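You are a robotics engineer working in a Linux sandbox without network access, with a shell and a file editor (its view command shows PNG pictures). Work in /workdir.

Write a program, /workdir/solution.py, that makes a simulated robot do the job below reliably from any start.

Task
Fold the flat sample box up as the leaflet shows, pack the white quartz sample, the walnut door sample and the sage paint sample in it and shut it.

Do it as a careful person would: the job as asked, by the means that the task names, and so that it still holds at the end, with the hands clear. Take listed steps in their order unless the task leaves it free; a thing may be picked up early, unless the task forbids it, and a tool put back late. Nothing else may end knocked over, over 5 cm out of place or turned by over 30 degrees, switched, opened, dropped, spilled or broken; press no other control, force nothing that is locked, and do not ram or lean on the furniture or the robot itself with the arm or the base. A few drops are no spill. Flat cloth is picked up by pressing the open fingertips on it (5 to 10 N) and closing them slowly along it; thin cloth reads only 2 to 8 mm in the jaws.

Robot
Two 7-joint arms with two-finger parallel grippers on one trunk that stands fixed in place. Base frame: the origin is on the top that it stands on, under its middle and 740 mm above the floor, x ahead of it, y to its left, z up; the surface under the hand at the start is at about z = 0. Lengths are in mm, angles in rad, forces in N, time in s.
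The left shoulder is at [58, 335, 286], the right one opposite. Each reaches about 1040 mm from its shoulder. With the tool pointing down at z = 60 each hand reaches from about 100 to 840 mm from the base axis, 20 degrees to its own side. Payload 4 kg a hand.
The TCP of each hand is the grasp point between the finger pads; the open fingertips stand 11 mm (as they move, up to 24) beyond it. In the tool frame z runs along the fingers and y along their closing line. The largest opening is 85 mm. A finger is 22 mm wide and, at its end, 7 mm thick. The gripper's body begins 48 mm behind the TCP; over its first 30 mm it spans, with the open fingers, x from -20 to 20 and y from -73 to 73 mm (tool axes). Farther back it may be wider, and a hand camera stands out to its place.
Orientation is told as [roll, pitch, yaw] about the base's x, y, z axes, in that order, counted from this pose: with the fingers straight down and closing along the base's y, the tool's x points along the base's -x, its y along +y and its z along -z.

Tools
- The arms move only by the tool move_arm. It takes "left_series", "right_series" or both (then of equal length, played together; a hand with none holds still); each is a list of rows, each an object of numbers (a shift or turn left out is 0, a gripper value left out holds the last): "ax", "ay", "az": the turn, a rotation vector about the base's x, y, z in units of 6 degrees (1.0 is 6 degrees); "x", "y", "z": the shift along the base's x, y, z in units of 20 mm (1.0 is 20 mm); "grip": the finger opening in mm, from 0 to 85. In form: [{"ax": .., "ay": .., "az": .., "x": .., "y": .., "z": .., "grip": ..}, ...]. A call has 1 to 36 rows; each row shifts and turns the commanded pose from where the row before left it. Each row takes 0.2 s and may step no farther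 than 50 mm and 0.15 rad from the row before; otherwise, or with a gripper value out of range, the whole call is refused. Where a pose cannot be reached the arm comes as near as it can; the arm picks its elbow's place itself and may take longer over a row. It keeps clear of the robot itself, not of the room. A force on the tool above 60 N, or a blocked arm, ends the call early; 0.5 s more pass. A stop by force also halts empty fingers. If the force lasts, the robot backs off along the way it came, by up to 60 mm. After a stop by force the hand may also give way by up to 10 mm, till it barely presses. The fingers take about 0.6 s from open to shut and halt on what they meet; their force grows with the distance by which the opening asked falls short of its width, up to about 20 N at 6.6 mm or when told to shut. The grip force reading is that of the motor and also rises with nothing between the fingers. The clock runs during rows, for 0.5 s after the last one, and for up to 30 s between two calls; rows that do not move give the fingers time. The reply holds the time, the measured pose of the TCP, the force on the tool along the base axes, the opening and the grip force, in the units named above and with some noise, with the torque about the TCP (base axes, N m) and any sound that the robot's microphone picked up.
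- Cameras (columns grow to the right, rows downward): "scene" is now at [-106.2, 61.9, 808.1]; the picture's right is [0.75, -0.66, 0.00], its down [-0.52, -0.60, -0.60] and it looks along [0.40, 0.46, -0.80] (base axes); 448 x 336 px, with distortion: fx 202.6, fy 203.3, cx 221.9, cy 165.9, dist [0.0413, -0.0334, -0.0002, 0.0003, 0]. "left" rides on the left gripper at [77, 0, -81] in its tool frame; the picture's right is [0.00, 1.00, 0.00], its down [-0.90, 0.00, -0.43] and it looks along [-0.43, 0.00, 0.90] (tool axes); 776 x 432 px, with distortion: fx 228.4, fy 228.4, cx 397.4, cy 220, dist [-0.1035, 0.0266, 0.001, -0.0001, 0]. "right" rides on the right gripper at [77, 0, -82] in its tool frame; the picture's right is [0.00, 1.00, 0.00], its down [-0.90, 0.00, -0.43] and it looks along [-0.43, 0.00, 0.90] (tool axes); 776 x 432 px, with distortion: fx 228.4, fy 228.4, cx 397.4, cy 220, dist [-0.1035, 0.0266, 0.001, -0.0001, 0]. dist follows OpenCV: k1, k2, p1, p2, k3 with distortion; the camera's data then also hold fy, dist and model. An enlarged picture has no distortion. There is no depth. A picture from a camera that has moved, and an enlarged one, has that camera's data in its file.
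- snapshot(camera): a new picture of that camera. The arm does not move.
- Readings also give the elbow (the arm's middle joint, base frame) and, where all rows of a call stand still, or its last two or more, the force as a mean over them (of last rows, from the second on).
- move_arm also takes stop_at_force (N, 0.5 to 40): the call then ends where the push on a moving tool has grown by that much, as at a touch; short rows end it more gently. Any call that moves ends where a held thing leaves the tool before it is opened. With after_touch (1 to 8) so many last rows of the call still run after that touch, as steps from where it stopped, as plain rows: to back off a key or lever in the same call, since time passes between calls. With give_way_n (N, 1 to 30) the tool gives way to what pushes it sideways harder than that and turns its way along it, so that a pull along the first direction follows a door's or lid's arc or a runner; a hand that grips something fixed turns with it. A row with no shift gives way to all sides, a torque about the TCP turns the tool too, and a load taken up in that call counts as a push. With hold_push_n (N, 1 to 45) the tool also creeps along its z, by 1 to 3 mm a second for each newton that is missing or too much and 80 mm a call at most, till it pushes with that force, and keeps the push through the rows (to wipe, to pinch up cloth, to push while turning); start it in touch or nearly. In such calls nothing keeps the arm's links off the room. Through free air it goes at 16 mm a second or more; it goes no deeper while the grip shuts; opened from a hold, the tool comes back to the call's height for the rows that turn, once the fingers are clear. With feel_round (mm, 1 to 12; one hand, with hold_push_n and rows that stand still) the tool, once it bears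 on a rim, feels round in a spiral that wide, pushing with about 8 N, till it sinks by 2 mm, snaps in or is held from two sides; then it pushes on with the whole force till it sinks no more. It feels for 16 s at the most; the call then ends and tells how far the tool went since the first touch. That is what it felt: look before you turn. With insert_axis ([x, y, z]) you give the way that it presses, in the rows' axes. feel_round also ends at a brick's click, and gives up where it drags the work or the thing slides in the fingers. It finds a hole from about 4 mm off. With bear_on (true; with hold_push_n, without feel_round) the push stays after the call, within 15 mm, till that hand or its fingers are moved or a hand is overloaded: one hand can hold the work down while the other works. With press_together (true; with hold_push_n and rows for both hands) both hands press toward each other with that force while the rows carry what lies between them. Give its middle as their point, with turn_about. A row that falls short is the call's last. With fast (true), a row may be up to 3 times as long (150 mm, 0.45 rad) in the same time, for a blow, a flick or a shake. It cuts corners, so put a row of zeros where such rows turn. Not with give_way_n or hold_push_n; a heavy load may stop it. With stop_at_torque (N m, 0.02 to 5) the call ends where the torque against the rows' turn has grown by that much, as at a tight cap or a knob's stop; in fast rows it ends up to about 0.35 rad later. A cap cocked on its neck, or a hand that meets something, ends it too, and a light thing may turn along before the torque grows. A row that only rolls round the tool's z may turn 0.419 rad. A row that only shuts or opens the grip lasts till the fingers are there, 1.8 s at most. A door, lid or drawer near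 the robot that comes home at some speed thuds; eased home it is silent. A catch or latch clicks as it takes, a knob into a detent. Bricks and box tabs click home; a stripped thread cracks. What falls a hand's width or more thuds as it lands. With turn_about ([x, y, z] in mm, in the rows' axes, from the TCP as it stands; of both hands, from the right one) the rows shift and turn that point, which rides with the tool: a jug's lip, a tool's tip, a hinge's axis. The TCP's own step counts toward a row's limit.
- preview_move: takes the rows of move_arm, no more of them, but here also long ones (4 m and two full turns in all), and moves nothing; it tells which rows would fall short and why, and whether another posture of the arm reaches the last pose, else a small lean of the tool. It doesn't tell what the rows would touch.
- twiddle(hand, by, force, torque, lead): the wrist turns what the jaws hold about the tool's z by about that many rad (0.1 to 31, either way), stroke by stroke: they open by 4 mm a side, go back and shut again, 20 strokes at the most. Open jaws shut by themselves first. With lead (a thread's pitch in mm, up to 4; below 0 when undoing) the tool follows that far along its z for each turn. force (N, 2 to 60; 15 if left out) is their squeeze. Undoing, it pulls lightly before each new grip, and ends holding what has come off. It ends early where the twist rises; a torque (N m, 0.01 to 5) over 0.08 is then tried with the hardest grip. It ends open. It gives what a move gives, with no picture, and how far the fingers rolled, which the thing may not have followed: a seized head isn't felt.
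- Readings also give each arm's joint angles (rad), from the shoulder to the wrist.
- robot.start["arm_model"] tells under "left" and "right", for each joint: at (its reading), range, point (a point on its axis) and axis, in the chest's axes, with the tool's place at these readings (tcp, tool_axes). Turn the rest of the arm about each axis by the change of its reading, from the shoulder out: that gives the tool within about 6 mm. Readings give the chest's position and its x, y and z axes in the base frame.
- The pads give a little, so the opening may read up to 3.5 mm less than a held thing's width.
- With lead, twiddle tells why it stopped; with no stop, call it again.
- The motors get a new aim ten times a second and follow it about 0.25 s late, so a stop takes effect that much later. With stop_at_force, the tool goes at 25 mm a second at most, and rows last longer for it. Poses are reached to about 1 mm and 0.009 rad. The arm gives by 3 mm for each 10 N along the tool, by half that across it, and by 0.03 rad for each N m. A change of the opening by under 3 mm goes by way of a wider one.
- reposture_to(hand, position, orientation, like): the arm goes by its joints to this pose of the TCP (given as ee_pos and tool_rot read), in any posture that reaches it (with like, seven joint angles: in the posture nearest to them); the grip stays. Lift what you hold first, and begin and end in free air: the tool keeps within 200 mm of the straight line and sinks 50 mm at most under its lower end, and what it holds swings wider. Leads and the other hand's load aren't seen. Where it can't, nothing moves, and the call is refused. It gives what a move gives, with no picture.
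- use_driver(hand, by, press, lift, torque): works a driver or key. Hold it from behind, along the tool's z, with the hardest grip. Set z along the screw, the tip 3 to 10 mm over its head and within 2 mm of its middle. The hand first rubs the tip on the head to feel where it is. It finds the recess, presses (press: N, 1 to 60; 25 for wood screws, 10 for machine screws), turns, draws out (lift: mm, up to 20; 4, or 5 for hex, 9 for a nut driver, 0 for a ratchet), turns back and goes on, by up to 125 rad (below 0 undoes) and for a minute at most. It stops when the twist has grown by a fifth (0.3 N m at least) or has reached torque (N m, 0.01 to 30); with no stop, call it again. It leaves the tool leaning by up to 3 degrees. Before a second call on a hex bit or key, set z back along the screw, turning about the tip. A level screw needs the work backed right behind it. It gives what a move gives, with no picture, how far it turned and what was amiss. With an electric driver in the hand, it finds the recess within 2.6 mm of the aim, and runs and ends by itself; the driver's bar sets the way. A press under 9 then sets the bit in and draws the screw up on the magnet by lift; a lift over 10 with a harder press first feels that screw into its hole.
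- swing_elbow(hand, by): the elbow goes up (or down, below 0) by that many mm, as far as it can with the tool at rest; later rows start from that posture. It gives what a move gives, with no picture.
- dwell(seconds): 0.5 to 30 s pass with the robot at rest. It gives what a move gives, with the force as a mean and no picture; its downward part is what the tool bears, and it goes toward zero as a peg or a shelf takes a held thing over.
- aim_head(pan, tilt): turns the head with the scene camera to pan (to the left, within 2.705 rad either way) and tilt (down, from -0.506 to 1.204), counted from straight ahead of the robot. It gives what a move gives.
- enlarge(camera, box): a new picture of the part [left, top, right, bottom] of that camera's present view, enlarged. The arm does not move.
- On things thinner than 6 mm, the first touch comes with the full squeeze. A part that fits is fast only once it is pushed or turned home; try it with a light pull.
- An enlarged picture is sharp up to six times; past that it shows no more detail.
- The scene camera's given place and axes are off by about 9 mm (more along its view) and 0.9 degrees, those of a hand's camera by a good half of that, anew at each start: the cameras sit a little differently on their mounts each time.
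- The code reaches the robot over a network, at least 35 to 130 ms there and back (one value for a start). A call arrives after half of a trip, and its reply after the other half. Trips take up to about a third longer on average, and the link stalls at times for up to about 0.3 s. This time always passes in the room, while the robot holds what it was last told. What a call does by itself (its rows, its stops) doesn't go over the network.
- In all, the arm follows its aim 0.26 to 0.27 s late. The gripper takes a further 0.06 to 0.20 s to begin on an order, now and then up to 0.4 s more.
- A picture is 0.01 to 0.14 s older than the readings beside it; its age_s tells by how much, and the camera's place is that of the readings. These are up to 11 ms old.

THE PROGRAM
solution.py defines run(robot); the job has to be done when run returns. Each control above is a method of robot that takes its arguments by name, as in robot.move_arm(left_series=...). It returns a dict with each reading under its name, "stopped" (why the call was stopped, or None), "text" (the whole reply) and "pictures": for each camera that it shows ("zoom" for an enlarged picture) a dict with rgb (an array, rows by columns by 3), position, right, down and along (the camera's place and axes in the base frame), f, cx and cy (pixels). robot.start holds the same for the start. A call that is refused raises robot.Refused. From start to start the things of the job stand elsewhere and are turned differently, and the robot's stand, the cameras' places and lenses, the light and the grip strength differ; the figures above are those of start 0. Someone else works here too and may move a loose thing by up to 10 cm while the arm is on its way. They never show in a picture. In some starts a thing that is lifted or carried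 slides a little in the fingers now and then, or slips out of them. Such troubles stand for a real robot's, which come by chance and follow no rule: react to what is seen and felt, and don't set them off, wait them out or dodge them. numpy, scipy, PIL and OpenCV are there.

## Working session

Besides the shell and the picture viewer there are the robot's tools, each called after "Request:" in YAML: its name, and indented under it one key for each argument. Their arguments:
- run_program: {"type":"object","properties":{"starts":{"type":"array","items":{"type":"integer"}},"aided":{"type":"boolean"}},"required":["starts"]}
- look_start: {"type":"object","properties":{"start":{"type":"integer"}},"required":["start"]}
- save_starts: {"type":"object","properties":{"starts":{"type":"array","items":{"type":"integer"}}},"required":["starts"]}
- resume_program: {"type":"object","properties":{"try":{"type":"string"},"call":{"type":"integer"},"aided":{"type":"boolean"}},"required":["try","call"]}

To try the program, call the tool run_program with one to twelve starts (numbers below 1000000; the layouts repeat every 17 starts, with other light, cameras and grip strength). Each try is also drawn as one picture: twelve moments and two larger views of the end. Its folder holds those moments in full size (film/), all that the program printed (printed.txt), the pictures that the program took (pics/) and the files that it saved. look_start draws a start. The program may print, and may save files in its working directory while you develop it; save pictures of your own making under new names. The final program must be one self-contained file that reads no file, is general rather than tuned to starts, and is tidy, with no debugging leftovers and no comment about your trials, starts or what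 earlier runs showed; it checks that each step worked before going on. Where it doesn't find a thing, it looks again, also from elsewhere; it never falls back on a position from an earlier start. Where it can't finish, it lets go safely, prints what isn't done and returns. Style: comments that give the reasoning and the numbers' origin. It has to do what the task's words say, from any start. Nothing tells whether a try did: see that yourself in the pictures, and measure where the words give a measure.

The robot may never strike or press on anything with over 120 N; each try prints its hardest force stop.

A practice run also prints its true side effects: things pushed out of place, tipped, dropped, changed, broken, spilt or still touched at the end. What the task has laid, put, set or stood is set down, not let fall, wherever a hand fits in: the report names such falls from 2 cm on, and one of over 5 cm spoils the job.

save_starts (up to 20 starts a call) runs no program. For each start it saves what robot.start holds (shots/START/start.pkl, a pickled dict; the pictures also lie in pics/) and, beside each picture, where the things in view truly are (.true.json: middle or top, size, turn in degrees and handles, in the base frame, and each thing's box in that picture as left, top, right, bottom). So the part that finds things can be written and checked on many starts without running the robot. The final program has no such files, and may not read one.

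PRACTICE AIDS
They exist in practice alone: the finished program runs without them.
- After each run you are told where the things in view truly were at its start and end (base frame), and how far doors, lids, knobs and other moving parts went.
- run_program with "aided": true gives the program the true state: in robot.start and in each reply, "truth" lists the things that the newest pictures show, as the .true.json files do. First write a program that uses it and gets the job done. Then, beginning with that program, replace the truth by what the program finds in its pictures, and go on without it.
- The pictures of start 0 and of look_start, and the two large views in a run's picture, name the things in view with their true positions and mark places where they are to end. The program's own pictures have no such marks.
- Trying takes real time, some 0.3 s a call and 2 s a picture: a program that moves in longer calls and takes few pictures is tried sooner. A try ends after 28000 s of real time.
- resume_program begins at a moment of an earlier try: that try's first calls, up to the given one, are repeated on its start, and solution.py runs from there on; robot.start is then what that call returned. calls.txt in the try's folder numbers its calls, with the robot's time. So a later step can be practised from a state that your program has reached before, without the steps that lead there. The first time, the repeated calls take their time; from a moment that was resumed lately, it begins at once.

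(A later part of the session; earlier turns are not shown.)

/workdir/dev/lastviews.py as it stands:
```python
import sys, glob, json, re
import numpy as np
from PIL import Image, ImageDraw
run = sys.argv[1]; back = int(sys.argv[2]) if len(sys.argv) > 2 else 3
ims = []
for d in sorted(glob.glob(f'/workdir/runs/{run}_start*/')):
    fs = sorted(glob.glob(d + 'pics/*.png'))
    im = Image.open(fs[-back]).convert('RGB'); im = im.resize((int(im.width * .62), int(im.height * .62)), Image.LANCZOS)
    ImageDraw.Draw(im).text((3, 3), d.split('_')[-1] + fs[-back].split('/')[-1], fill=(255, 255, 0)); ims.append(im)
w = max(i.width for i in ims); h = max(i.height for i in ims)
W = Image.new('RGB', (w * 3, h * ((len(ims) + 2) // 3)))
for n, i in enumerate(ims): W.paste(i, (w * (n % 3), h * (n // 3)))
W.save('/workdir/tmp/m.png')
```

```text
truly, at the end (base frame, mm): flat sample box inside top [500.0, 402.0, 3.0], turned 110.0 degrees; flat sample box lid middle [497.0, 401.0, 50.0], turned to 91.2 degrees (shut 90.0, open 0.0); flat sample box back wall middle [410.0, 370.0, 27.0], turned to 90.3 degrees (shut 90.0, open 0.0); flat sample box left lid wing middle [528.0, 321.0, 30.0], turned to 92.7 degrees (shut 90.0, open 0.0); flat sample box left side middle [532.0, 316.0, 27.0], turned to 89.7 degrees (shut 90.0, open 0.0); flat sample box wall top middle [589.0, 434.0, 52.0], turned to 91.2 degrees (shut 90.0, open 0.0); flat sample box right lid wing middle [471.0, 484.0, 30.0], turned to 91.9 degrees (shut 90.0, open 0.0); flat sample box right side middle [470.0, 489.0, 27.0], turned to 89.8 degrees (shut 90.0, open 0.0); flat sample box lid flap middle [583.0, 432.0, 27.0], turned to 89.0 degrees (shut 90.0, open 0.0); flat sample box inner wall middle [586.0,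 433.0, 27.0], turned to 88.0 degrees (shut 90.0, open 0.0); flat sample box front wall middle [592.0, 435.0, 27.0], turned to 89.4 degrees (shut 90.0, open 0.0); sample box leaflet middle [399.0, 44.0, 133.0], turned -131.0 degrees
truly, parts that move: flat sample box right front ear turns from 90 (shut) to 0 (open) degrees: -0 at the start, -76.5 to 154.6 on the way, 89.6 at the end; flat sample box inner wall turns from 90 (shut) to 0 (open) degrees: 0 at the start, 0 to 108.2 on the way, 88 at the end; flat sample box wall top turns from 90 (shut) to 0 (open) degrees: -0 at the start, -0 to 97.8 on the way, 91.2 at the end; flat sample box front wall turns from 90 (shut) to 0 (open) degrees: -0 at the start, -0 to 90.3 on the way, 89.4 at the end; flat sample box right side turns from 90 (shut) to 0 (open) degrees: 0 at the start, 0 to 160.4 on the way, 89.8 at the end; flat sample box left front ear turns from 90 (shut) to 0 (open) degrees: -0 at the start, -75.9 to 148.3 on the way, 89.6 at the end; flat sample box left side turns from 90 (shut) to 0 (open) degrees: 0 at the start, 0 to 160.2 on the way, 89.7 at the end; flat sample box right back ear turns from 90 (shut) to 0 (open) degrees: 0 at the start, -76.5 to 150.9 on the way, 89.8 at the end
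fold in the left back ear: a sample has been moved.
The box is folded, packed and shut.

start 227: the program ran to its end; ended at 1303 s after 683 calls; force stops 0; side effects: none; picture: runs/072_start227/film.png
truly, at the start (base frame, mm): flat sample box middle [195.0, 233.0, 2.0], turned 133.0 degrees; white quartz sample middle [434.0, 568.0, 10.0], turned -107.0 degrees; flat sample box inside top [194.0, 232.0, 3.0], turned 133.0 degrees; walnut door sample middle [545.0, 510.0, 10.0], turned -173.0 degrees; sage paint sample middle [477.0, 319.0, 10.0], turned 21.0 degrees; sample box leaflet middle [344.0, -49.0, 133.0], turned -137.0 degrees; flat sample box inner wall middle [326.0, 357.0, 2.0], turned to 0.0 degrees (shut 90.0, open 0.0); flat sample box wall top middle [305.0, 337.0, 2.0], turned to -0.0 degrees (shut 90.0, open 0.0); flat sample box front wall middle [284.0, 317.0, 2.0], turned to -0.0 degrees (shut 90.0, open 0.0); flat sample box left side middle [275.0, 148.0, 2.0], turned to 0.0 degrees (shut 90.0, open 0.0); flat sample box right front ear middle [204.0, 402.0, 2.0], turned to -0.0 degrees (shut 90.0, open 0.0); flat sample box left back ear middle [187.0, 65.0, 2.0], turned to 0.0 degrees (shut 90.0, open 0.0); flat sample box left front ear middle [364.0, 232.0, 2.0], turned to -0.0 degrees (shut 90.0, open 0.0); flat sample box left lid wing middle [92.0, -11.0, 2.0], turned to 0.0 degrees (shut 90.0, open 0.0); flat sample box right side middle [115.0, 319.0, 2.0], turned to 0.0 degrees (shut 90.0, open 0.0); flat sample box back wall middle [106.0, 149.0, 2.0], turned to -0.0 degrees (shut 90.0, open 0.0)
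truly, at the end (base frame, mm): flat sample box inside top [342.0, 344.0, 3.0], turned 147.0 degrees; flat sample box lid middle [339.0, 339.0, 51.0], turned to 93.6 degrees (shut 90.0, open 0.0); flat sample box left lid wing middle [413.0, 294.0, 30.0], turned to 92.1 degrees (shut 90.0, open 0.0); flat sample box left side middle [420.0, 295.0, 27.0], turned to 89.8 degrees (shut 90.0, open 0.0); flat sample box back wall middle [289.0, 263.0, 27.0], turned to 87.6 degrees (shut 90.0, open 0.0); flat sample box wall top middle [395.0, 423.0, 53.0], turned to 90.4 degrees (shut 90.0, open 0.0); flat sample box inner wall middle [392.0, 420.0, 27.0], turned to 88.8 degrees (shut 90.0, open 0.0); flat sample box right lid wing middle [269.0, 389.0, 30.0], turned to 92.5 degrees (shut 90.0, open 0.0); flat sample box front wall middle [396.0, 426.0, 27.0], turned to 89.4 degrees (shut 90.0, open 0.0); flat sample box right side middle [267.0, 395.0, 27.0], turned to 89.9 degrees (shut 90.0, open 0.0); sample box leaflet middle [344.0, -49.0, 133.0], turned -137.0 degrees
truly, parts that move: flat sample box inner wall turns from 90 (shut) to 0 (open) degrees: 0 at the start, 0 to 109.5 on the way, 88.8 at the end; flat sample box wall top turns from 90 (shut) to 0 (open) degrees: -0 at the start, -0 to 97.7 on the way, 90.4 at the end; flat sample box front wall turns from 90 (shut) to 0 (open) degrees: -0 at the start, -0 to 90.2 on the way, 89.4 at the end; flat sample box left side turns from 90 (shut) to 0 (open) degrees: 0 at the start, 0 to 160.6 on the way, 89.8 at the end; flat sample box right front ear turns from 90 (shut) to 0 (open) degrees: -0 at the start, -77.5 to 156.9 on the way, 89.6 at the end; flat sample box left back ear turns from 90 (shut) to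 0 (open) degrees: 0 at the start, -76.9 to 155.4 on the way, 89.5 at the end; flat sample box left front ear turns from 90 (shut) to 0 (open) degrees: -0 at the start, -77 to 147.6 on the way, 89.6 at the end; flat sample box left lid wing turns from 90 (shut) to 0 (open) degrees: 0 at the start, 0 to 172 on the way, 92.1 at the end
The box is folded, packed and shut.
```

```bash
cd /workdir && md5sum solution.py tmp/final_071.py runs/071_start204/solution.py runs/072_start227/solution.py && ls -d runs/072_* && for d in runs/072_start*/; do echo "$d $(ls $d/pics 2>/dev/null | wc -l)"; done; sed -i "s#    fs = sorted(glob.glob(d + 'pics/\*.png'))#    fs = sorted(glob.glob(d + 'pics/*.png'))\n    if len(fs) < 10: continue#" dev/lastviews.py && dev/py dev/lastviews.py 072 3
```

```text
2314fc23ab9cb289013fb14c69af828a  solution.py
2314fc23ab9cb289013fb14c69af828a  tmp/final_071.py
2314fc23ab9cb289013fb14c69af828a  runs/071_start204/solution.py
2314fc23ab9cb289013fb14c69af828a  runs/072_start227/solution.py
runs/072_start216
runs/072_start218
runs/072_start219
runs/072_start221
runs/072_start222
runs/072_start223
runs/072_start224
runs/072_start225
runs/072_start226
runs/072_start227
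runs/072_start216/ 174
runs/072_start218/ 184
runs/072_start219/ 220
runs/072_start221/ 170
runs/072_start222/ 202
runs/072_start223/ 210
runs/072_start224/ 192
runs/072_start225/ 248
runs/072_start226/ 188
runs/072_start227/ 200
```

View /workdir/tmp/m.png

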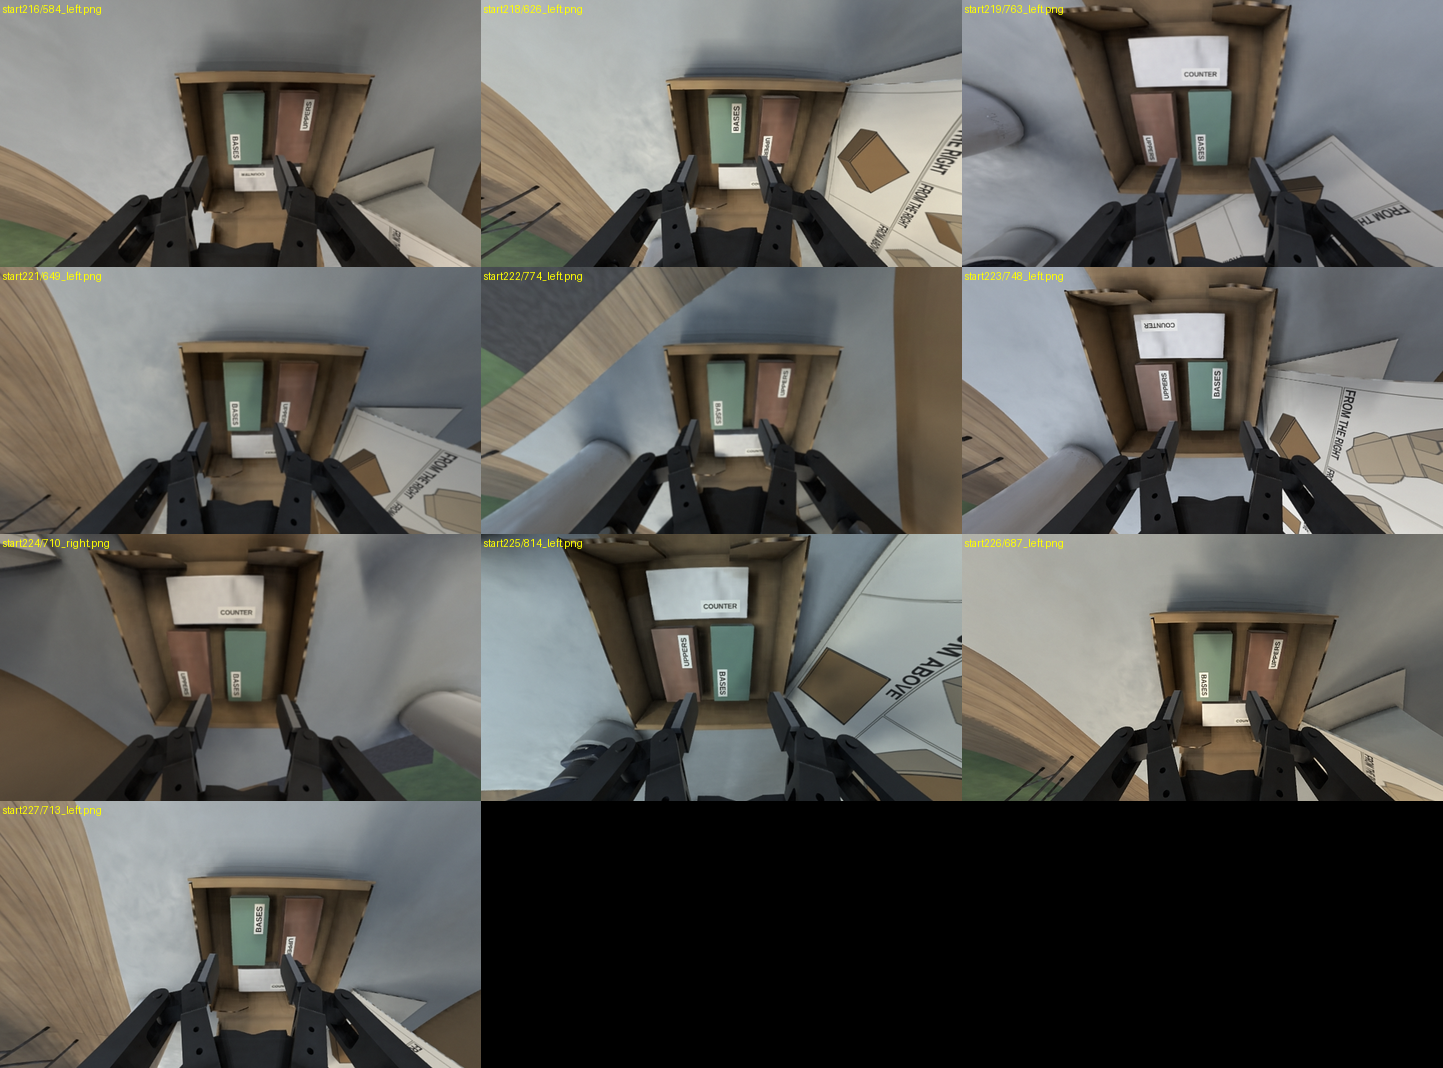

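```bash
cd /workdir && cat runs/07[12]_start*/printed.txt | sed -E 's/^[^:]*: //; s/row [0-9]+/row N/; s/(white quartz|walnut door|sage paint) //' | cut -c1-110 | sort | uniq -c | sort -rn; echo; grep -c "left the tool" runs/07[12]_start*/printed.txt | grep -v ":0"; grep -l "slips off" runs/07[12]_start*/printed.txt | wc -l; echo "-- leftovers:"; grep -n -i -E "\b(trial|trials|debug|todo:|truth|pickle|aided|earlier run|start [0-9]+)\b|open\(|imwrite|np\.save" solution.py; echo "-- prints:"; grep -n "print(" solution.py | cut -c1-140; cat > /tmp/ends.py <<'EOF'
import glob
from PIL import Image, ImageDraw
ds = sorted(glob.glob('/workdir/runs/07[12]_start*/'))
ims = []
for d in ds:
    im = Image.open(sorted(glob.glob(d + 'film/*.png'))[-1]).convert('RGB').resize((300, 225), Image.LANCZOS)
    ImageDraw.Draw(im).text((3, 3), d.split('_')[-1][:-1], fill=(255, 255, 0)); ims.append(im)
W = Image.new('RGB', (1500, 225 * 5))
for n, i in enumerate(ims): W.paste(i, (300 * (n % 5), 225 * (n // 5)))
W.save('/workdir/tmp/ends.png')
EOF
dev/py /tmp/ends.py
```

```text
     22 The box is folded, packed and shut.
      5 the left hand was stopped: stopped in row N (left hand): the held thing left the tool; the commanded pose is n
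      5 the arms cannot get at it.
      4 the sample has been moved.
      3 its edge slips off the fingertips.
      2 the sample is not where it was.
      2 the left hand was stopped: stopped in row N (right hand): the force on the tool passed its limit at 60 N (the 
      2 the box slides away under the holding hand.
      2 not far enough yet.
      1 the right arm finds no route.
      1 the jaws did not shut on the sample.
      1 the holding hand does not bear on the box.
      1 no hand can take it to the box.
      1 a sample has been moved.

runs/071_start206/printed.txt:3
runs/072_start225/printed.txt:2
3
-- leftovers:
-- prints:
3271:                print(f"{worded(self.todo[0])}: not far enough yet.")
3274:                print(f"{worded(self.todo[0])}: {error}.")
3286:            print(f"The look round begins anew: {trouble}.")
3298:                    print("The front wall's two tabs were not heard to click home.")
3331:        print("The box is folded, packed and shut.")
3333:        print(f"Gave up: {trouble}. Not done: {', '.join(map(worded, job.todo))}.")
3337:        print(f"The hands may not be clear of the box: {trouble}.")
```

View /workdir/tmp/ends.png

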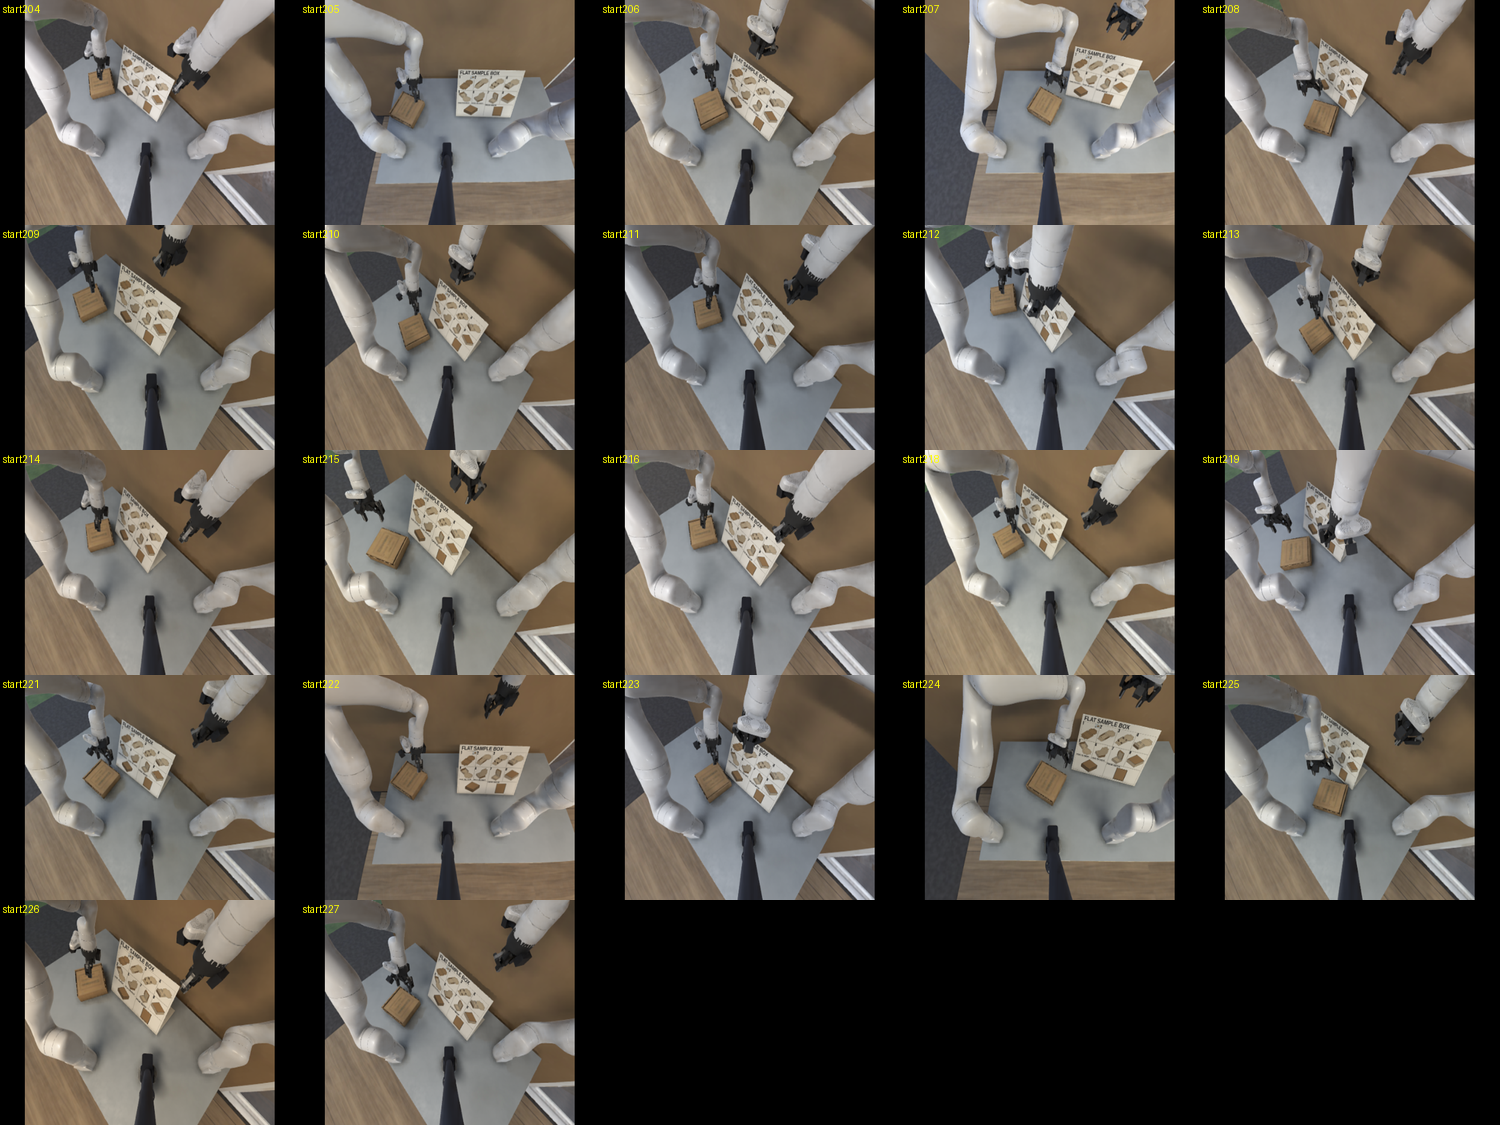

